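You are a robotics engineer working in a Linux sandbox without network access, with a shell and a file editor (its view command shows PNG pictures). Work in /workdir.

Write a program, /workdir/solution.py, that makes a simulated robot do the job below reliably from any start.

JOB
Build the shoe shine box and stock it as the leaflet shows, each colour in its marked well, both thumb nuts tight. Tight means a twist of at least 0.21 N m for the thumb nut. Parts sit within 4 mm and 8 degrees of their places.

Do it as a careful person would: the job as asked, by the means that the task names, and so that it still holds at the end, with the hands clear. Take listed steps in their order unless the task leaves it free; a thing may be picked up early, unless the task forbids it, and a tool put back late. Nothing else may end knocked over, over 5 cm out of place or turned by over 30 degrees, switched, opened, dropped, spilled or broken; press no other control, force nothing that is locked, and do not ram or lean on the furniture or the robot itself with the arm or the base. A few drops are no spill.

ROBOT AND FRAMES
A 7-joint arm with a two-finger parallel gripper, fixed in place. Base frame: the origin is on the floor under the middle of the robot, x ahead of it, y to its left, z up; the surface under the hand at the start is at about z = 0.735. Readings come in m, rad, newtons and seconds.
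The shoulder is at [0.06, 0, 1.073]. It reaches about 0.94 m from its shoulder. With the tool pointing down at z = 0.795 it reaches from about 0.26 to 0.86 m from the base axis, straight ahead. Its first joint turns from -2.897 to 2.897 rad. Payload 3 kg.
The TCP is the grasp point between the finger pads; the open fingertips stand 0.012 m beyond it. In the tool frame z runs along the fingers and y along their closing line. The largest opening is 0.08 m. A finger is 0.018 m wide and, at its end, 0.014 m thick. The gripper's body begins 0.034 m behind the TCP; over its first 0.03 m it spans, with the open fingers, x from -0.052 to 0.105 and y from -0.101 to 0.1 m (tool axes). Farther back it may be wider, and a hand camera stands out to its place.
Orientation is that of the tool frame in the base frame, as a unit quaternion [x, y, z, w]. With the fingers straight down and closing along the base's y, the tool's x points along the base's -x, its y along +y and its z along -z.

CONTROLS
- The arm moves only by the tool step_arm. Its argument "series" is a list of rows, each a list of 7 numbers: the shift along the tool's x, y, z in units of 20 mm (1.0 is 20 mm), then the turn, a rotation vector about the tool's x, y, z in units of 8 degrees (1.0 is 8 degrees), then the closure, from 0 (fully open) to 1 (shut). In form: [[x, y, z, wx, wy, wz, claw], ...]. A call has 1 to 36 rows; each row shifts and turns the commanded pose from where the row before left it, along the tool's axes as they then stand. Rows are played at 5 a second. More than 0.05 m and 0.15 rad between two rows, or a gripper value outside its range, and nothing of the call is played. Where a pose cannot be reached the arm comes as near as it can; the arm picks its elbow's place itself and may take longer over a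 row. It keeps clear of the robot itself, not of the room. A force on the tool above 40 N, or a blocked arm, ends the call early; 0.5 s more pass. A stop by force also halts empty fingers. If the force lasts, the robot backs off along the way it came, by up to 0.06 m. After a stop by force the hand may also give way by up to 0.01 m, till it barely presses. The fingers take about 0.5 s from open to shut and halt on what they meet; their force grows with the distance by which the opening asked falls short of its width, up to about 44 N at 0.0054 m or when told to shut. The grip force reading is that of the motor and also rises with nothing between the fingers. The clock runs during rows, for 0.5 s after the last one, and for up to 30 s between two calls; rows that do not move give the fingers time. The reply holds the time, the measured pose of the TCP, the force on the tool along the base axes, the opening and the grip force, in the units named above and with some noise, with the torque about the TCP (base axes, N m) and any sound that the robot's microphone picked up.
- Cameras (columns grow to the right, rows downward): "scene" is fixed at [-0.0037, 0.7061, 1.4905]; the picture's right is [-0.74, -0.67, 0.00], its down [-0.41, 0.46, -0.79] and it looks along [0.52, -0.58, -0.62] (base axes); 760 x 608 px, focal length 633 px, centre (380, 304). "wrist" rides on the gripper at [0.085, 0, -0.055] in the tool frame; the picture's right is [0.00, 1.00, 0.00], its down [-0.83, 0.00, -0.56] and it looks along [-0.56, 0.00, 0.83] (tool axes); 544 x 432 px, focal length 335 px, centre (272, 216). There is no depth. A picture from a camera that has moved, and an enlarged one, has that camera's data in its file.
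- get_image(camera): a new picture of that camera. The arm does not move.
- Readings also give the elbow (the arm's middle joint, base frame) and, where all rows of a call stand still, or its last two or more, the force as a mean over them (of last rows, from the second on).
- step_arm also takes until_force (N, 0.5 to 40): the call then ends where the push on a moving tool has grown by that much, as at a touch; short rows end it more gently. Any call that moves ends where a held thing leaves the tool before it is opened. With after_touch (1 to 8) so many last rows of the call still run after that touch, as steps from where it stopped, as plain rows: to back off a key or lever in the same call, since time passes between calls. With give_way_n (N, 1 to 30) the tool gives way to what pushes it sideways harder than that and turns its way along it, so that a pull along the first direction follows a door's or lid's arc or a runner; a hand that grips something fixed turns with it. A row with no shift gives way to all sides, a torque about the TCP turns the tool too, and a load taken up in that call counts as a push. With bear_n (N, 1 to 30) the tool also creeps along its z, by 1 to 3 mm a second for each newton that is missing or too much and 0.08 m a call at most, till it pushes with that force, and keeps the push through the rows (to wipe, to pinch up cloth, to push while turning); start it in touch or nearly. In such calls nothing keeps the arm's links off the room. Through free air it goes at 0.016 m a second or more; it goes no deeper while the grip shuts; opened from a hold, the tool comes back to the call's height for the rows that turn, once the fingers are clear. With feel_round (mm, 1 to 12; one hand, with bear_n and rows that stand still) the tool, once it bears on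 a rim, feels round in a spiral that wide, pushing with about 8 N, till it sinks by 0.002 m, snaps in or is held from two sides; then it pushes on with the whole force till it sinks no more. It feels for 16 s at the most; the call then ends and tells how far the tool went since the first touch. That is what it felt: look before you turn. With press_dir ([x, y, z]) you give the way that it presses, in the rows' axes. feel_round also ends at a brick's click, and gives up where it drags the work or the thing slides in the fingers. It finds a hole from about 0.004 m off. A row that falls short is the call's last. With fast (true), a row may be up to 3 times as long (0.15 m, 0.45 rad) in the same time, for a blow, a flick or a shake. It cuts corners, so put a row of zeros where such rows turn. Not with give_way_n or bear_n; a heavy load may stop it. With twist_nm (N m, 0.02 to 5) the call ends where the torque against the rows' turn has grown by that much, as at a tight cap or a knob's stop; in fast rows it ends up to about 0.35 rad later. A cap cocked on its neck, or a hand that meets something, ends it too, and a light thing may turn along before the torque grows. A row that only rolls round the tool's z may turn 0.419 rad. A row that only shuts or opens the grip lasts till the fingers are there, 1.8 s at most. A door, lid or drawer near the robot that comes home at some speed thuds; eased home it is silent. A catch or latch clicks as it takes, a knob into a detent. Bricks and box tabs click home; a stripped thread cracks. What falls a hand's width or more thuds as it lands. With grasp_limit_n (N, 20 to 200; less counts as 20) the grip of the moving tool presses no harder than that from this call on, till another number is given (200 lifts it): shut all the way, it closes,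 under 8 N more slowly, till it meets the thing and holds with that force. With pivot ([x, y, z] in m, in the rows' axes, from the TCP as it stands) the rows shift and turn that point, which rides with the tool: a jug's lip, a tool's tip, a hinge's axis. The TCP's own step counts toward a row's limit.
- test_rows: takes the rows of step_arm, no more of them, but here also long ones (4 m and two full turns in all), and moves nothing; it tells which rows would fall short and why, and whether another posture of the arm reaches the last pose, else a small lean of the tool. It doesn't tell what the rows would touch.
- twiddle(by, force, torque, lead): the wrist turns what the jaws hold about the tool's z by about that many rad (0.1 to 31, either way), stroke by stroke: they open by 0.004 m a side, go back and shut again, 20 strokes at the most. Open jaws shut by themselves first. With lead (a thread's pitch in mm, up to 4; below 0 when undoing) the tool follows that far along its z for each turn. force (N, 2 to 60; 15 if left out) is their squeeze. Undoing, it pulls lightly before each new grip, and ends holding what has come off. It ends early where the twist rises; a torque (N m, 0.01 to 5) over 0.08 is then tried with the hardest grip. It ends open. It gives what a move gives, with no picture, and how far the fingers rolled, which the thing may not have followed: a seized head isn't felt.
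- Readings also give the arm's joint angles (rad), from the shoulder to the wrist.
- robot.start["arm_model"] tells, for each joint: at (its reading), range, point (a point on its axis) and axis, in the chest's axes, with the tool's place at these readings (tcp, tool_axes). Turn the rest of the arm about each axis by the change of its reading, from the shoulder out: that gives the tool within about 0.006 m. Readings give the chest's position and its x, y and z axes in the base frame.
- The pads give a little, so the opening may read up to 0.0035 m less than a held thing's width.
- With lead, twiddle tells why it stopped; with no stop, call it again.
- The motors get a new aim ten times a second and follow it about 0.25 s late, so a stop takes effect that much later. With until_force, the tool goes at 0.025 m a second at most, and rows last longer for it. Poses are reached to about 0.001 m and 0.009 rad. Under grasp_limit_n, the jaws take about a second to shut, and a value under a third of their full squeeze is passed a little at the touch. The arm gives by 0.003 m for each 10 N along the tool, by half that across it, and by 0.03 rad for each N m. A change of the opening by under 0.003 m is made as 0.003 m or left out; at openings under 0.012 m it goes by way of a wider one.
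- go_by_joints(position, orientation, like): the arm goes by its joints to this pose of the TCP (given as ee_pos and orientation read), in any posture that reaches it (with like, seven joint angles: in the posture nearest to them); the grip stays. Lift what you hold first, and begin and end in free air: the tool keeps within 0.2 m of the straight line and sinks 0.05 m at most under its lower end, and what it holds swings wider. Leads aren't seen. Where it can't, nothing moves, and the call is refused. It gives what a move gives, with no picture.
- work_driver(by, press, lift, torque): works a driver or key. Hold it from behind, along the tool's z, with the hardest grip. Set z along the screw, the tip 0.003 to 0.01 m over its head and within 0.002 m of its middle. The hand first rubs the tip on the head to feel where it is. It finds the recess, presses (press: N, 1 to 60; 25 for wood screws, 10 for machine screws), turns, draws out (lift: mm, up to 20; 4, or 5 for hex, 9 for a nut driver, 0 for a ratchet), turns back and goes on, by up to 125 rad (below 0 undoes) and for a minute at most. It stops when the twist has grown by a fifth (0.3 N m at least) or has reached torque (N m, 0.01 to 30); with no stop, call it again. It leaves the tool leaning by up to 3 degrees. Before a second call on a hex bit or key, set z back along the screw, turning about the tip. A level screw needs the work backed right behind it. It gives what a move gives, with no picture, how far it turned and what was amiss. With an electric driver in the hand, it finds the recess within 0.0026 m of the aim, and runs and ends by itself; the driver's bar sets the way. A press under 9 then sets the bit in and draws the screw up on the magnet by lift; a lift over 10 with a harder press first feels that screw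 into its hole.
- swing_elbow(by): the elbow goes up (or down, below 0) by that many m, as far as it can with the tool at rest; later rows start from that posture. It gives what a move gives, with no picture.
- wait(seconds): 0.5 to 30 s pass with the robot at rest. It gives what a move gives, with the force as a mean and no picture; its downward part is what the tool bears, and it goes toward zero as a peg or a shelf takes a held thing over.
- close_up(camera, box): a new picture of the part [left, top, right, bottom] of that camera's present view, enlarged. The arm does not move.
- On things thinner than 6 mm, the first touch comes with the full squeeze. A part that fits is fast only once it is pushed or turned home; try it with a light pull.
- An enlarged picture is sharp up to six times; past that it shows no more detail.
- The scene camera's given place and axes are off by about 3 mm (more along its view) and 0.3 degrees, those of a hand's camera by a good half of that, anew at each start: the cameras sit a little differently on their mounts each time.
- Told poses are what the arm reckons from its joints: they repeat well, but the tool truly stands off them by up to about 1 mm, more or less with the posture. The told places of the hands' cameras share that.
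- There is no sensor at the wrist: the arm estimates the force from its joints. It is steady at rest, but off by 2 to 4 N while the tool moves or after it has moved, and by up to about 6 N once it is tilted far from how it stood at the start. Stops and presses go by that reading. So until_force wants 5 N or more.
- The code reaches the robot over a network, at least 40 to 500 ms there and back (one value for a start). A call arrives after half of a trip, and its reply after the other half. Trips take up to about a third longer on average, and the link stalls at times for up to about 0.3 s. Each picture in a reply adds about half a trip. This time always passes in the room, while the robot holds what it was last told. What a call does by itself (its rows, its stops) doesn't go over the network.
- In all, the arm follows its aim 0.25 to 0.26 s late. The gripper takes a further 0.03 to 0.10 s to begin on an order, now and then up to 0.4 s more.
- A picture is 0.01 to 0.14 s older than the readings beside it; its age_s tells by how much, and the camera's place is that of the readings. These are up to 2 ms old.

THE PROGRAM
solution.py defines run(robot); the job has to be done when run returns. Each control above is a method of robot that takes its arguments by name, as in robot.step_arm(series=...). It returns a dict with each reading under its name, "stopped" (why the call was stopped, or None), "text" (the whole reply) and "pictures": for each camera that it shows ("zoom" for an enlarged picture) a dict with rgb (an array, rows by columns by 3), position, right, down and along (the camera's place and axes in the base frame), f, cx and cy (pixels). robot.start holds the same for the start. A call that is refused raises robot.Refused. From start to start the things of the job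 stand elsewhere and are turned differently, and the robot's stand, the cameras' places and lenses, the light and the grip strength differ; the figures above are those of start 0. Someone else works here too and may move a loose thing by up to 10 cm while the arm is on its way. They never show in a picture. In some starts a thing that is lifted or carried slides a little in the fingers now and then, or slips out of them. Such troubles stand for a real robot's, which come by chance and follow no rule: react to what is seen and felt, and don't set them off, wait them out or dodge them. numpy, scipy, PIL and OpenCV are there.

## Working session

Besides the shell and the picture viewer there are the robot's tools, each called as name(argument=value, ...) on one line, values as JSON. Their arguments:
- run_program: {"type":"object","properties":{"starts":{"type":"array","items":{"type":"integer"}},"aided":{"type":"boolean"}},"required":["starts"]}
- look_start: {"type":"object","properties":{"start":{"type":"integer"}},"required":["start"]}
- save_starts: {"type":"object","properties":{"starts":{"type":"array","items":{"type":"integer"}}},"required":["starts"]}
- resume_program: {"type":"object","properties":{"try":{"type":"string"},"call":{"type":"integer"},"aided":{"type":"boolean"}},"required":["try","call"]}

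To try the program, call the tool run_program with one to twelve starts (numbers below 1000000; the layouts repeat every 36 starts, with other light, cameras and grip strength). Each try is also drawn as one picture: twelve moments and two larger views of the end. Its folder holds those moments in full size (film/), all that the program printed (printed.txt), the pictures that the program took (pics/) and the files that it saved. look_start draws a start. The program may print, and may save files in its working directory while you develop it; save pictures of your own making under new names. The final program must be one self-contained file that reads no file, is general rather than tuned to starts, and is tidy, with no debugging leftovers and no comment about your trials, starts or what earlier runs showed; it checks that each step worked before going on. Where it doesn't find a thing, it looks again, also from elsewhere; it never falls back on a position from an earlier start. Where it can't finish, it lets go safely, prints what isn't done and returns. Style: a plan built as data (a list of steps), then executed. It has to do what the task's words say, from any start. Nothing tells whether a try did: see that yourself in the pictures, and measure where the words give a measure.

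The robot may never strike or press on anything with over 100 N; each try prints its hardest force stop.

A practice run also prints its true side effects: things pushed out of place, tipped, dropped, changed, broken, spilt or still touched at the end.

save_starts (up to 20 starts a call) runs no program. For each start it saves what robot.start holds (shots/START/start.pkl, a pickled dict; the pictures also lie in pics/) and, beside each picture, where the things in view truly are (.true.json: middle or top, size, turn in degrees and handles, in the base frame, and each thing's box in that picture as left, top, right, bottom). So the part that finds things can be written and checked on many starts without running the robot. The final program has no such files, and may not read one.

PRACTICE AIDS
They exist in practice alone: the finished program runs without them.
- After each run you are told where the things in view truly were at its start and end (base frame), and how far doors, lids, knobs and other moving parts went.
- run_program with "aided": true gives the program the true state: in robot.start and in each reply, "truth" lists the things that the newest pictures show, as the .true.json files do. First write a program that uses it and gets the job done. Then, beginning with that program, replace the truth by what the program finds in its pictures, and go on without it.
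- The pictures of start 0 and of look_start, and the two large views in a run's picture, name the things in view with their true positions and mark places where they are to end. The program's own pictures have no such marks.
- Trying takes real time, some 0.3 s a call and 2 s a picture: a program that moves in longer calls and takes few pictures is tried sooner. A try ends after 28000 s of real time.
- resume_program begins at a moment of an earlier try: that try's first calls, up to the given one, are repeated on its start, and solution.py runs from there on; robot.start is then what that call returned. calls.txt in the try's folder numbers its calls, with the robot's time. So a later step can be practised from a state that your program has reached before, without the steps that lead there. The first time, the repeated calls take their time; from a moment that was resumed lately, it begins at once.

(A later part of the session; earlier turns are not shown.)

run_program(starts=[226,227,228,229,230,231,232,233,234,235,236,237])

```text
start 226: the program ran to its end; ended at 1397 s after 752 calls; force stops 0; side effects: none; picture: runs/077_start226/film.png
truly, at the start (base frame, m): shine box base middle [0.45, 0.392, 0.818], turned -42.0 degrees; green end panel middle [0.059, 0.616, 0.805], turned 44.0 degrees; red side panel middle [0.226, 0.559, 0.769], turned 44.0 degrees; green end panel middle [0.171, 0.727, 0.805], turned 44.0 degrees; red side panel middle [0.257, 0.526, 0.769], turned 44.0 degrees; yellow divider middle [0.198, 0.587, 0.769], turned 44.0 degrees; foot rest middle [0.156, 0.63, 0.762], turned 44.0 degrees; black polish tin middle [0.594, -0.034, 0.753], turned 104.0 degrees; black dauber middle [0.564, 0.209, 0.787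], turned -99.0 degrees; brown polish tin middle [0.458, 0.09, 0.751], turned 132.0 degrees; brown dauber middle [0.747, 0.152, 0.787], turned 160.0 degrees; cream polish tin middle [0.804, 0.182, 0.753], turned -173.0 degrees; cream dauber middle [0.643, 0.287, 0.787], turned 130.0 degrees; blue bottle middle [0.767, 0.09, 0.789], turned 141.0 degrees; white bottle middle [0.671, 0.053, 0.789], turned 146.0 degrees; thumb nut middle [0.699, 0.335, 0.744], turned 168.0 degrees
truly, at the end (base frame, m): shine box base middle [0.448, 0.39, 0.818], turned -42.0 degrees; green end panel middle [0.339, 0.486, 0.811], turned 48.0 degrees; red side panel middle [0.399, 0.336, 0.775], turned -42.0 degrees; green end panel middle [0.556, 0.293, 0.811], turned -132.0 degrees; red side panel middle [0.496, 0.444, 0.775], turned 138.0 degrees; yellow divider middle [0.447, 0.39, 0.775], turned 48.0 degrees; foot rest middle [0.447, 0.389, 0.883], turned -42.0 degrees; black polish tin middle [0.452, 0.338, 0.773], turned -105.0 degrees; black dauber middle [0.392, 0.383, 0.793], turned -66.0 degrees; brown polish tin middle [0.5, 0.39, 0.773], turned 149.0 degrees; brown dauber middle [0.42, 0.415, 0.793], turned -77.0 degrees; cream polish tin middle [0.514, 0.331, 0.773], turned -170.0 degrees; cream dauber middle [0.448, 0.446, 0.793], turned 118.0 degrees; blue bottle middle [0.36, 0.424, 0.795], turned 99.0 degrees; white bottle middle [0.406, 0.474, 0.795], turned 164.0 degrees; thumb nut middle [0.539, 0.308, 0.894], turned 64.0 degrees
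The box is built and stocked, and both nuts are tight.

start 227: the program ran to its end; ended at 1593 s after 864 calls; force stops 0; side effects: none; picture: runs/077_start227/film.png
truly, at the start (base frame, m): shine box base middle [0.579, 0.075, 0.818], turned -84.0 degrees; green end panel middle [0.454, 0.494, 0.805], turned 0.0 degrees; red side panel middle [0.533, 0.336, 0.769], turned 0.0 degrees; green end panel middle [0.612, 0.494, 0.805], turned 0.0 degrees; red side panel middle [0.533, 0.291, 0.769], turned 0.0 degrees; yellow divider middle [0.533, 0.376, 0.769], turned 0.0 degrees; foot rest middle [0.533, 0.436, 0.762], turned 0.0 degrees; black polish tin middle [0.436, -0.4, 0.751], turned 25.0 degrees; black dauber middle [0.458, -0.264, 0.787], turned 67.0 degrees; brown polish tin middle [0.412, -0.201, 0.753], turned -25.0 degrees; brown dauber middle [0.587, -0.433, 0.748], turned -170.0 degrees; cream polish tin middle [0.488, -0.178, 0.753], turned 177.0 degrees; cream dauber middle [0.682, -0.381, 0.787], turned -110.0 degrees; blue bottle middle [0.587, -0.142, 0.789], turned -97.0 degrees; white bottle middle [0.543, -0.406, 0.781], turned 35.0 degrees; thumb nut middle [0.556, -0.229, 0.751], turned 141.0 degrees
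truly, at the end (base frame, m): shine box base middle [0.579, 0.076, 0.818], turned -84.0 degrees; green end panel middle [0.563, 0.22, 0.811], turned 6.0 degrees; red side panel middle [0.651, 0.083, 0.775], turned 96.0 degrees; green end panel middle [0.594, -0.069, 0.811], turned -174.0 degrees; red side panel middle [0.507, 0.068, 0.775], turned -84.0 degrees; yellow divider middle [0.579, 0.075, 0.775], turned 6.0 degrees; foot rest middle [0.578, 0.076, 0.883], turned -84.0 degrees; black polish tin middle [0.548, 0.035, 0.773], turned 138.0 degrees; black dauber middle [0.533, 0.108, 0.793], turned 133.0 degrees; brown polish tin middle [0.619, 0.041, 0.773], turned 26.0 degrees; brown dauber middle [0.575, 0.113, 0.793], turned -68.0 degrees; cream polish tin middle [0.587, -0.012, 0.773], turned -147.0 degrees; cream dauber middle [0.617, 0.118, 0.793], turned -104.0 degrees; blue bottle middle [0.536, 0.159, 0.795], turned -151.0 degrees; white bottle middle [0.603, 0.166, 0.795], turned 56.0 degrees; thumb nut middle [0.566, 0.197, 0.894], turned -167.0 degrees
a dauber into its well: the brown dauber has left the fingers
The box is built and stocked, and both nuts are tight.

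start 228: the program ran to its end; ended at 1791 s after 842 calls; force stops 0; side effects: none; picture: runs/077_start228/film.png
truly, at the start (base frame, m): shine box base middle [0.405, 0.427, 0.818], turned -46.0 degrees; green end panel middle [0.044, 0.682, 0.805], turned 43.0 degrees; red side panel middle [0.21, 0.621, 0.769], turned 43.0 degrees; green end panel middle [0.159, 0.791, 0.805], turned 43.0 degrees; red side panel middle [0.241, 0.589, 0.769], turned 43.0 degrees; yellow divider middle [0.183, 0.65, 0.769], turned 43.0 degrees; foot rest middle [0.142, 0.694, 0.762], turned 43.0 degrees; black polish tin middle [0.649, 0.051, 0.753], turned 104.0 degrees; black dauber middle [0.52, 0.029, 0.779], turned 175.0 degrees; brown polish tin middle [0.461, 0.157, 0.753], turned -2.0 degrees; brown dauber middle [0.64, 0.126, 0.787], turned 10.0 degrees; cream polish tin middle [0.804, 0.205, 0.753], turned 61.0 degrees; cream dauber middle [0.757, 0.147, 0.787], turned -113.0 degrees; blue bottle middle [0.539, 0.332, 0.764], turned 55.0 degrees; white bottle middle [0.634, 0.343, 0.789], turned 76.0 degrees; thumb nut middle [0.686, 0.26, 0.751], turned -36.0 degrees
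truly, at the end (base frame, m): shine box base middle [0.403, 0.424, 0.818], turned -46.0 degrees; green end panel middle [0.303, 0.529, 0.811], turned 44.0 degrees; red side panel middle [0.351, 0.374, 0.775], turned -46.0 degrees; green end panel middle [0.503, 0.32, 0.811], turned -137.0 degrees; red side panel middle [0.455, 0.474, 0.775], turned 134.0 degrees; yellow divider middle [0.403, 0.424, 0.775], turned 44.0 degrees; foot rest middle [0.403, 0.425, 0.883], turned -46.0 degrees; black polish tin middle [0.403, 0.373, 0.773], turned 178.0 degrees; black dauber middle [0.346, 0.423, 0.793], turned -112.0 degrees; brown polish tin middle [0.455, 0.421, 0.773], turned 18.0 degrees; brown dauber middle [0.377, 0.452, 0.793], turned 128.0 degrees; cream polish tin middle [0.464, 0.361, 0.773], turned 119.0 degrees; cream dauber middle [0.407, 0.481, 0.793], turned -119.0 degrees; blue bottle middle [0.318, 0.466, 0.795], turned 41.0 degrees; white bottle middle [0.367, 0.511, 0.795], turned 60.0 degrees; thumb nut middle [0.319, 0.513, 0.894], turned 6.0 degrees
an end panel into its slots: the green end panel stops 17 mm over its seat
an end panel into its slots: it could not be put in as it was held
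The box is built and stocked, and both nuts are tight.

start 229: the program ran to its end; ended at 1953 s after 1018 calls; force stops 0; side effects: none; picture: runs/077_start229/film.png
truly, at the start (base frame, m): shine box base middle [0.527, 0.388, 0.818], turned -46.0 degrees; green end panel middle [0.118, 0.605, 0.805], turned 47.0 degrees; red side panel middle [0.287, 0.554, 0.769], turned 47.0 degrees; green end panel middle [0.226, 0.72, 0.805], turned 47.0 degrees; red side panel middle [0.36, 0.491, 0.742], turned -133.0 degrees; yellow divider middle [0.258, 0.581, 0.769], turned 47.0 degrees; foot rest middle [0.214, 0.622, 0.762], turned 47.0 degrees; black polish tin middle [0.839, 0.062, 0.751], turned -34.0 degrees; black dauber middle [0.882, 0.175, 0.787], turned -161.0 degrees; brown polish tin middle [0.527, 0.092, 0.751], turned 11.0 degrees; brown dauber middle [0.817, 0.335, 0.746], turned 134.0 degrees; cream polish tin middle [0.631, 0.028, 0.753], turned 32.0 degrees; cream dauber middle [0.601, 0.184, 0.787], turned -154.0 degrees; blue bottle middle [0.657, 0.207, 0.789], turned -62.0 degrees; white bottle middle [0.817, 0.202, 0.789], turned -126.0 degrees; thumb nut middle [0.626, 0.108, 0.751], turned 42.0 degrees
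truly, at the end (base frame, m): shine box base middle [0.527, 0.388, 0.818], turned -46.0 degrees; green end panel middle [0.427, 0.494, 0.811], turned 44.0 degrees; red side panel middle [0.578, 0.439, 0.775], turned 134.0 degrees; green end panel middle [0.626, 0.283, 0.811], turned -136.0 degrees; red side panel middle [0.474, 0.339, 0.775], turned -46.0 degrees; yellow divider middle [0.526, 0.389, 0.775], turned 44.0 degrees; foot rest middle [0.526, 0.388, 0.883], turned -46.0 degrees; black polish tin middle [0.527, 0.337, 0.773], turned 1.0 degrees; black dauber middle [0.471, 0.387, 0.793], turned -103.0 degrees; brown polish tin middle [0.578, 0.386, 0.773], turned 36.0 degrees; brown dauber middle [0.5, 0.415, 0.793], turned 102.0 degrees; cream polish tin middle [0.587, 0.324, 0.773], turned 119.0 degrees; blue bottle middle [0.441, 0.429, 0.795], turned -109.0 degrees; white bottle middle [0.491, 0.476, 0.795], turned 143.0 degrees; thumb nut middle [0.442, 0.477, 0.894], turned 79.0 degrees; thumb nut middle [0.611, 0.3, 0.894], turned 46.0 degrees
a dauber into its well: the brown dauber has left the fingers
the near side panel, cleats inward: the red side panel does not go into the rack
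the near side panel, cleats inward: the red side panel does not go into the rack
the near side panel, cleats inward: it could not be put in as it was held
The box is built and stocked, and both nuts are tight.

start 230: the program ran to its end; ended at 2253 s after 1115 calls; force stops 0; side effects: none; picture: runs/077_start230/film.png
truly, at the start (base frame, m): shine box base middle [0.485, 0.307, 0.818], turned -46.0 degrees; green end panel middle [0.128, 0.555, 0.805], turned 41.0 degrees; red side panel middle [0.292, 0.489, 0.769], turned 41.0 degrees; green end panel middle [0.247, 0.66, 0.805], turned 41.0 degrees; red side panel middle [0.322, 0.455, 0.769], turned 41.0 degrees; yellow divider middle [0.266, 0.519, 0.769], turned 41.0 degrees; foot rest middle [0.226, 0.564, 0.762], turned 41.0 degrees; black polish tin middle [0.763, -0.078, 0.752], turned 113.0 degrees; black dauber middle [0.782, 0.037, 0.787], turned -73.0 degrees; brown polish tin middle [0.761, 0.197, 0.753], turned -69.0 degrees; brown dauber middle [0.899, 0.086, 0.787], turned -19.0 degrees; cream polish tin middle [0.643, -0.014, 0.753], turned -45.0 degrees; cream dauber middle [0.687, -0.142, 0.779], turned -8.0 degrees; blue bottle middle [0.62, 0.201, 0.762], turned -16.0 degrees; white bottle middle [0.783, 0.127, 0.789], turned 179.0 degrees; thumb nut middle [0.581, 0.098, 0.751], turned -2.0 degrees
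truly, at the end (base frame, m): shine box base middle [0.484, 0.306, 0.818], turned -47.0 degrees; green end panel middle [0.385, 0.413, 0.811], turned 43.0 degrees; red side panel middle [0.431, 0.257, 0.775], turned -47.0 degrees; green end panel middle [0.583, 0.2, 0.811], turned 43.0 degrees; red side panel middle [0.536, 0.356, 0.775], turned 133.0 degrees; yellow divider middle [0.484, 0.307, 0.775], turned 43.0 degrees; foot rest middle [0.484, 0.307, 0.883], turned -47.0 degrees; black polish tin middle [0.483, 0.254, 0.773], turned 176.0 degrees; black dauber middle [0.428, 0.305, 0.793], turned 0.0 degrees; brown polish tin middle [0.536, 0.303, 0.773], turned 20.0 degrees; brown dauber middle [0.459, 0.334, 0.793], turned 144.0 degrees; cream polish tin middle [0.545, 0.242, 0.773], turned 5.0 degrees; blue bottle middle [0.399, 0.348, 0.795], turned 14.0 degrees; white bottle middle [0.448, 0.394, 0.795], turned 150.0 degrees; thumb nut middle [0.4, 0.395, 0.894], turned -35.0 degrees; thumb nut middle [0.568, 0.218, 0.894], turned -82.0 degrees
a tin into its well: the cream tin is not where it was
a bottle into its well: the white bottle has left the fingers
a bottle into its well: the blue bottle has left the fingers
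a bottle into its well: the blue bottle has left the fingers
the near side panel, cleats inward: the red side panel stops 29 mm over its seat
the near side panel, cleats inward: the red side panel stops 19 mm over its seat
The box is built and stocked, and both nuts are tight.

start 231: the program ran to its end; ended at 1710 s after 913 calls; force stops 0; side effects: none; picture: runs/077_start231/film.png
truly, at the start (base frame, m): shine box base middle [0.403, 0.346, 0.818], turned -45.0 degrees; green end panel middle [0.038, 0.572, 0.805], turned 48.0 degrees; red side panel middle [0.208, 0.524, 0.769], turned 48.0 degrees; green end panel middle [0.145, 0.689, 0.805], turned 48.0 degrees; red side panel middle [0.3, 0.489, 0.761], turned 45.0 degrees; yellow divider middle [0.179, 0.551, 0.769], turned 48.0 degrees; foot rest middle [0.135, 0.591, 0.762], turned 48.0 degrees; black polish tin middle [0.601, -0.086, 0.753], turned -132.0 degrees; black dauber middle [0.657, 0.099, 0.787], turned -145.0 degrees; brown polish tin middle [0.531, 0.166, 0.753], turned -6.0 degrees; brown dauber middle [0.596, 0.133, 0.787], turned -44.0 degrees; cream polish tin middle [0.594, 0.001, 0.753], turned 56.0 degrees; cream dauber middle [0.784, 0.173, 0.787], turned -127.0 degrees; blue bottle middle [0.707, 0.158, 0.789], turned -142.0 degrees; white bottle middle [0.603, 0.298, 0.75], turned 40.0 degrees; thumb nut middle [0.477, 0.112, 0.751], turned 179.0 degrees
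truly, at the end (base frame, m): shine box base middle [0.403, 0.345, 0.818], turned -45.0 degrees; green end panel middle [0.505, 0.242, 0.811], turned 45.0 degrees; red side panel middle [0.454, 0.396, 0.775], turned 135.0 degrees; green end panel middle [0.3, 0.447, 0.811], turned 45.0 degrees; red side panel middle [0.352, 0.294, 0.775], turned -45.0 degrees; yellow divider middle [0.403, 0.345, 0.775], turned 45.0 degrees; foot rest middle [0.403, 0.345, 0.883], turned -45.0 degrees; black polish tin middle [0.405, 0.292, 0.773], turned -12.0 degrees; black dauber middle [0.346, 0.342, 0.793], turned -84.0 degrees; brown polish tin middle [0.454, 0.343, 0.773], turned 54.0 degrees; brown dauber middle [0.376, 0.372, 0.793], turned 76.0 degrees; cream polish tin middle [0.466, 0.283, 0.773], turned 146.0 degrees; blue bottle middle [0.318, 0.383, 0.795], turned 158.0 degrees; white bottle middle [0.365, 0.432, 0.795], turned 68.0 degrees; thumb nut middle [0.317, 0.431, 0.894], turned 178.0 degrees; thumb nut middle [0.489, 0.259, 0.894], turned 59.0 degrees
The box is built and stocked, and both nuts are tight.

start 232: the program ran to its end; ended at 1723 s after 863 calls; force stops 0; side effects: none; picture: runs/077_start232/film.png
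truly, at the start (base frame, m): shine box base middle [0.413, 0.423, 0.818], turned -56.0 degrees; green end panel middle [0.07, 0.699, 0.805], turned 46.0 degrees; red side panel middle [0.239, 0.645, 0.769], turned 46.0 degrees; green end panel middle [0.181, 0.812, 0.805], turned 46.0 degrees; red side panel middle [0.271, 0.614, 0.769], turned 46.0 degrees; yellow divider middle [0.21, 0.673, 0.769], turned 46.0 degrees; foot rest middle [0.167, 0.715, 0.762], turned 46.0 degrees; black polish tin middle [0.813, 0.177, 0.751], turned 118.0 degrees; black dauber middle [0.66, 0.174, 0.787], turned -5.0 degrees; brown polish tin middle [0.523, 0.209, 0.753], turned -34.0 degrees; brown dauber middle [0.608, 0.013, 0.779], turned -48.0 degrees; cream polish tin middle [0.688, 0.412, 0.752], turned 158.0 degrees; cream dauber middle [0.602, 0.147, 0.787], turned 117.0 degrees; blue bottle middle [0.732, 0.307, 0.789], turned -140.0 degrees; white bottle middle [0.776, 0.227, 0.789], turned -155.0 degrees; thumb nut middle [0.666, 0.318, 0.751], turned -61.0 degrees
truly, at the end (base frame, m): shine box base middle [0.413, 0.423, 0.818], turned -56.0 degrees; green end panel middle [0.493, 0.302, 0.811], turned 34.0 degrees; red side panel middle [0.352, 0.383, 0.775], turned -56.0 degrees; green end panel middle [0.332, 0.543, 0.811], turned -146.0 degrees; red side panel middle [0.473, 0.463, 0.775], turned 124.0 degrees; yellow divider middle [0.413, 0.423, 0.775], turned 34.0 degrees; foot rest middle [0.413, 0.423, 0.883], turned -56.0 degrees; black polish tin middle [0.403, 0.37, 0.773], turned 169.0 degrees; black dauber middle [0.357, 0.431, 0.793], turned 76.0 degrees; brown polish tin middle [0.463, 0.411, 0.773], turned 0.0 degrees; brown dauber middle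 [0.392, 0.455, 0.793], turned 77.0 degrees; cream polish tin middle [0.462, 0.349, 0.773], turned 40.0 degrees; cream dauber middle [0.427, 0.478, 0.793], turned 106.0 degrees; blue bottle middle [0.337, 0.477, 0.795], turned -136.0 degrees; white bottle middle [0.392, 0.515, 0.795], turned -167.0 degrees; thumb nut middle [0.345, 0.524, 0.894], turned -54.0 degrees
a dauber into its well: the black dauber has left the fingers
The box is built and stocked, and both nuts are tight.

start 233: the program ran to its end; ended at 1388 s after 764 calls; force stops 0; side effects: none; picture: runs/077_start233/film.png
truly, at the start (base frame, m): shine box base middle [0.47, 0.252, 0.818], turned -50.0 degrees; green end panel middle [0.089, 0.485, 0.805], turned 50.0 degrees; red side panel middle [0.26, 0.443, 0.769], turned 50.0 degrees; green end panel middle [0.191, 0.605, 0.805], turned 50.0 degrees; red side panel middle [0.295, 0.414, 0.769], turned 50.0 degrees; yellow divider middle [0.23, 0.469, 0.769], turned 50.0 degrees; foot rest middle [0.184, 0.507, 0.762], turned 50.0 degrees; black polish tin middle [0.487, -0.01, 0.75], turned 16.0 degrees; black dauber middle [0.681, 0.036, 0.787], turned 39.0 degrees; brown polish tin middle [0.755, -0.096, 0.753], turned 58.0 degrees; brown dauber middle [0.553, 0.026, 0.787], turned -122.0 degrees; cream polish tin middle [0.772, 0.096, 0.753], turned 145.0 degrees; cream dauber middle [0.851, 0.028, 0.787], turned -174.0 degrees; blue bottle middle [0.623, 0.076, 0.789], turned -168.0 degrees; white bottle middle [0.631, -0.047, 0.789], turned -20.0 degrees; thumb nut middle [0.819, -0.025, 0.751], turned 80.0 degrees
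truly, at the end (base frame, m): shine box base middle [0.468, 0.252, 0.818], turned -50.0 degrees; green end panel middle [0.562, 0.142, 0.811], turned 40.0 degrees; red side panel middle [0.413, 0.206, 0.775], turned -50.0 degrees; green end panel middle [0.374, 0.362, 0.811], turned 40.0 degrees; red side panel middle [0.523, 0.3, 0.775], turned 130.0 degrees; yellow divider middle [0.467, 0.252, 0.775], turned 40.0 degrees; foot rest middle [0.468, 0.252, 0.883], turned -50.0 degrees; black polish tin middle [0.466, 0.201, 0.773], turned -1.0 degrees; black dauber middle [0.411, 0.254, 0.793], turned 109.0 degrees; brown polish tin middle [0.521, 0.247, 0.773], turned 113.0 degrees; brown dauber middle [0.444, 0.282, 0.793], turned 8.0 degrees; cream polish tin middle [0.525, 0.186, 0.773], turned 154.0 degrees; blue bottle middle [0.386, 0.297, 0.795], turned 127.0 degrees; white bottle middle [0.438, 0.341, 0.795], turned -9.0 degrees; thumb nut middle [0.547, 0.159, 0.894], turned 56.0 degrees; thumb nut middle [0.389, 0.345, 0.894], turned -148.0 degrees
The box is built and stocked, and both nuts are tight.

start 234: the program ran to its end; ended at 1631 s after 900 calls; force stops 0; side effects: none; picture: runs/077_start234/film.png
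truly, at the start (base frame, m): shine box base middle [0.482, 0.482, 0.818], turned -38.0 degrees; green end panel middle [0.111, 0.731, 0.805], turned 51.0 degrees; red side panel middle [0.284, 0.694, 0.769], turned 51.0 degrees; green end panel middle [0.21, 0.854, 0.805], turned 51.0 degrees; red side panel middle [0.319, 0.665, 0.769], turned 51.0 degrees; yellow divider middle [0.253, 0.719, 0.769], turned 51.0 degrees; foot rest middle [0.206, 0.756, 0.762], turned 51.0 degrees; black polish tin middle [0.665, 0.106, 0.753], turned -45.0 degrees; black dauber middle [0.656, 0.035, 0.779], turned 42.0 degrees; brown polish tin middle [0.731, 0.322, 0.753], turned 65.0 degrees; brown dauber middle [0.777, 0.35, 0.787], turned -133.0 degrees; cream polish tin middle [0.641, 0.184, 0.753], turned -151.0 degrees; cream dauber middle [0.77, 0.132, 0.779], turned 66.0 degrees; blue bottle middle [0.836, 0.188, 0.781], turned -64.0 degrees; white bottle middle [0.588, 0.216, 0.789], turned -153.0 degrees; thumb nut middle [0.694, 0.379, 0.751], turned -142.0 degrees
truly, at the end (base frame, m): shine box base middle [0.482, 0.482, 0.818], turned -39.0 degrees; green end panel middle [0.595, 0.391, 0.811], turned -129.0 degrees; red side panel middle [0.437, 0.425, 0.775], turned -38.0 degrees; green end panel middle [0.369, 0.572, 0.811], turned 52.0 degrees; red side panel middle [0.527, 0.538, 0.775], turned 141.0 degrees; yellow divider middle [0.482, 0.481, 0.775], turned 52.0 degrees; foot rest middle [0.483, 0.482, 0.883], turned -39.0 degrees; black polish tin middle [0.489, 0.43, 0.773], turned -54.0 degrees; black dauber middle [0.426, 0.473, 0.793], turned 123.0 degrees; brown polish tin middle [0.534, 0.486, 0.773], turned -94.0 degrees; brown dauber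 middle [0.454, 0.506, 0.793], turned -37.0 degrees; cream polish tin middle [0.552, 0.428, 0.773], turned -69.0 degrees; blue bottle middle [0.392, 0.511, 0.795], turned 115.0 degrees; white bottle middle [0.435, 0.563, 0.795], turned -150.0 degrees; thumb nut middle [0.387, 0.558, 0.894], turned 105.0 degrees; thumb nut middle [0.578, 0.406, 0.894], turned 124.0 degrees
a bottle into its well: the blue bottle has left the fingers
the far side panel, cleats inward: the red side panel has left the fingers
The box is built and stocked, and both nuts are tight.

start 235: the program ran to its end; ended at 1635 s after 875 calls; force stops 0; side effects: none; picture: runs/077_start235/film.png
truly, at the start (base frame, m): shine box base middle [0.507, 0.452, 0.818], turned -43.0 degrees; green end panel middle [0.122, 0.669, 0.805], turned 45.0 degrees; red side panel middle [0.29, 0.615, 0.769], turned 45.0 degrees; green end panel middle [0.233, 0.782, 0.805], turned 45.0 degrees; red side panel middle [0.322, 0.583, 0.769], turned 45.0 degrees; yellow divider middle [0.262, 0.643, 0.769], turned 45.0 degrees; foot rest middle [0.219, 0.685, 0.762], turned 45.0 degrees; black polish tin middle [0.768, 0.122, 0.753], turned 106.0 degrees; black dauber middle [0.647, 0.276, 0.787], turned -15.0 degrees; brown polish tin middle [0.605, 0.132, 0.753], turned -117.0 degrees; brown dauber middle [0.719, 0.199, 0.787], turned 137.0 degrees; cream polish tin middle [0.89, 0.206, 0.753], turned 11.0 degrees; cream dauber middle [0.774, 0.367, 0.787], turned 48.0 degrees; blue bottle middle [0.718, 0.445, 0.75], turned -139.0 degrees; white bottle middle [0.687, 0.139, 0.789], turned 30.0 degrees; thumb nut middle [0.628, 0.062, 0.744], turned 80.0 degrees
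truly, at the end (base frame, m): shine box base middle [0.506, 0.451, 0.818], turned -43.0 degrees; green end panel middle [0.398, 0.549, 0.811], turned 48.0 degrees; red side panel middle [0.457, 0.398, 0.775], turned -43.0 degrees; green end panel middle [0.612, 0.353, 0.811], turned -132.0 degrees; red side panel middle [0.555, 0.504, 0.775], turned 137.0 degrees; yellow divider middle [0.507, 0.451, 0.775], turned 47.0 degrees; foot rest middle [0.506, 0.452, 0.883], turned -42.0 degrees; black polish tin middle [0.51, 0.399, 0.773], turned -159.0 degrees; black dauber middle [0.449, 0.446, 0.793], turned 63.0 degrees; brown polish tin middle [0.559, 0.452, 0.773], turned -69.0 degrees; brown dauber middle [0.478, 0.478, 0.793], turned -100.0 degrees; cream polish tin middle [0.572, 0.392, 0.773], turned -92.0 degrees; cream dauber middle [0.507, 0.509, 0.793], turned -130.0 degrees; blue bottle middle [0.418, 0.487, 0.795], turned -142.0 degrees; white bottle middle [0.464, 0.536, 0.795], turned 32.0 degrees; thumb nut middle [0.416, 0.534, 0.894], turned 71.0 degrees
a tin into its well: the black tin is not where it was
The box is built and stocked, and both nuts are tight.

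start 236: the program ran to its end; ended at 456 s after 283 calls; force stops 0; side effects: none; picture: runs/077_start236/film.png
truly, at the start (base frame, m): shine box base middle [0.467, 0.342, 0.818], turned -42.0 degrees; green end panel middle [0.101, 0.579, 0.805], turned 45.0 degrees; red side panel middle [0.269, 0.523, 0.769], turned 45.0 degrees; green end panel middle [0.213, 0.691, 0.805], turned 45.0 degrees; red side panel middle [0.314, 0.457, 0.761], turned -135.0 degrees; yellow divider middle [0.24, 0.552, 0.769], turned 45.0 degrees; foot rest middle [0.198, 0.594, 0.762], turned 45.0 degrees; black polish tin middle [0.653, -0.109, 0.75], turned 149.0 degrees; black dauber middle [0.711, 0.266, 0.787], turned 70.0 degrees; brown polish tin middle [0.743, 0.042, 0.753], turned -43.0 degrees; brown dauber middle [0.814, 0.107, 0.787], turned -114.0 degrees; cream polish tin middle [0.619, 0.007, 0.753], turned -45.0 degrees; cream dauber middle [0.709, 0.187, 0.787], turned -41.0 degrees; blue bottle middle [0.612, 0.173, 0.789], turned -137.0 degrees; white bottle middle [0.937, 0.157, 0.75], turned 135.0 degrees; thumb nut middle [0.549, 0.061, 0.751], turned -135.0 degrees
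truly, at the end (base frame, m): shine box base middle [0.467, 0.342, 0.818], turned -42.0 degrees; green end panel middle [0.101, 0.579, 0.805], turned 45.0 degrees; red side panel middle [0.269, 0.523, 0.769], turned 45.0 degrees; green end panel middle [0.213, 0.691, 0.805], turned 45.0 degrees; red side panel middle [0.314, 0.457, 0.761], turned -135.0 degrees; yellow divider middle [0.24, 0.552, 0.769], turned 45.0 degrees; foot rest middle [0.198, 0.594, 0.762], turned 45.0 degrees; black polish tin middle [0.473, 0.29, 0.773], turned -62.0 degrees; black dauber middle [0.711, 0.266, 0.787], turned 70.0 degrees; brown polish tin middle [0.519, 0.343, 0.773], turned -52.0 degrees; brown dauber middle [0.654, -0.043, 0.787], turned -129.0 degrees; cream polish tin middle [0.533, 0.282, 0.773], turned 48.0 degrees; cream dauber middle [0.709, 0.187, 0.787], turned -41.0 degrees; blue bottle middle [0.612, 0.173, 0.789], turned -137.0 degrees; white bottle middle [0.627, 0.056, 0.758], turned -90.0 degrees; thumb nut middle [0.549, 0.061, 0.751], turned -135.0 degrees
a tin into its well: the brown tin is not where it was
a bottle into its well: the white bottle can't be set down as it is held
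a bottle into its well: the white bottle can't be set down as it is held
a bottle into its well: the white bottle can't be set down as it is held
a bottle into its well: the white bottle can't be set down as it is held
a bottle into its well: the white bottle can't be set down as it is held
a bottle into its well: the white bottle can't be set down as it is held
a bottle into its well: the white bottle can't be set down as it is held
a bottle into its well: the white bottle can't be set down as it is held
letting go: the white bottle can't be set down as it is held
Not done: a bottle into its well; a bottle into its well; a dauber into its well; a dauber into its well; a dauber into its well; checking the stock; the far side panel, cleats inward; the near side panel, cleats inward; the divider between the cleats; an end panel into its slots; an end panel into its slots; checking the walls; the foot rest onto the studs; a thumb nut onto its stud; a thumb nut tight; a thumb nut onto its stud; a thumb nut tight; the first nut still tight; the hand clear

start 237: the program ran to its end; ended at 1689 s after 869 calls; force stops 0; side effects: none; picture: runs/077_start237/film.png
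truly, at the start (base frame, m): shine box base middle [0.498, 0.321, 0.818], turned -42.0 degrees; green end panel middle [0.145, 0.561, 0.805], turned 43.0 degrees; red side panel middle [0.311, 0.501, 0.769], turned 43.0 degrees; green end panel middle [0.26, 0.67, 0.805], turned 43.0 degrees; red side panel middle [0.342, 0.468, 0.769], turned 43.0 degrees; yellow divider middle [0.283, 0.53, 0.769], turned 43.0 degrees; foot rest middle [0.242, 0.574, 0.762], turned 43.0 degrees; black polish tin middle [0.805, 0.105, 0.753], turned 1.0 degrees; black dauber middle [0.784, 0.012, 0.787], turned -39.0 degrees; brown polish tin middle [0.883, 0.059, 0.753], turned -172.0 degrees; brown dauber middle [0.536, 0.024, 0.787], turned -69.0 degrees; cream polish tin middle [0.812, -0.045, 0.753], turned 165.0 degrees; cream dauber middle [0.899, 0.173, 0.746], turned 141.0 degrees; blue bottle middle [0.6, 0.165, 0.76], turned 49.0 degrees; white bottle middle [0.67, 0.06, 0.789], turned -43.0 degrees; thumb nut middle [0.745, 0.232, 0.751], turned -61.0 degrees
truly, at the end (base frame, m): shine box base middle [0.498, 0.321, 0.818], turned -42.0 degrees; green end panel middle [0.39, 0.417, 0.811], turned 48.0 degrees; red side panel middle [0.45, 0.268, 0.775], turned -42.0 degrees; green end panel middle [0.606, 0.224, 0.811], turned 48.0 degrees; red side panel middle [0.546, 0.375, 0.775], turned 138.0 degrees; yellow divider middle [0.499, 0.322, 0.775], turned 48.0 degrees; foot rest middle [0.499, 0.321, 0.883], turned -42.0 degrees; black polish tin middle [0.503, 0.268, 0.773], turned 4.0 degrees; black dauber middle [0.442, 0.314, 0.793], turned 39.0 degrees; brown polish tin middle [0.551, 0.322, 0.773], turned 71.0 degrees; brown dauber middle [0.47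, 0.347, 0.793], turned 70.0 degrees; cream polish tin middle [0.564, 0.263, 0.773], turned 106.0 degrees; blue bottle middle [0.41, 0.355, 0.795], turned 64.0 degrees; white bottle middle [0.456, 0.405, 0.795], turned -25.0 degrees; thumb nut middle [0.407, 0.402, 0.894], turned -17.0 degrees; thumb nut middle [0.59, 0.24, 0.894], turned -146.0 degrees
a thumb nut onto its stud: the yellow thumb nut is not where it was
The box is built and stocked, and both nuts are tight.
```

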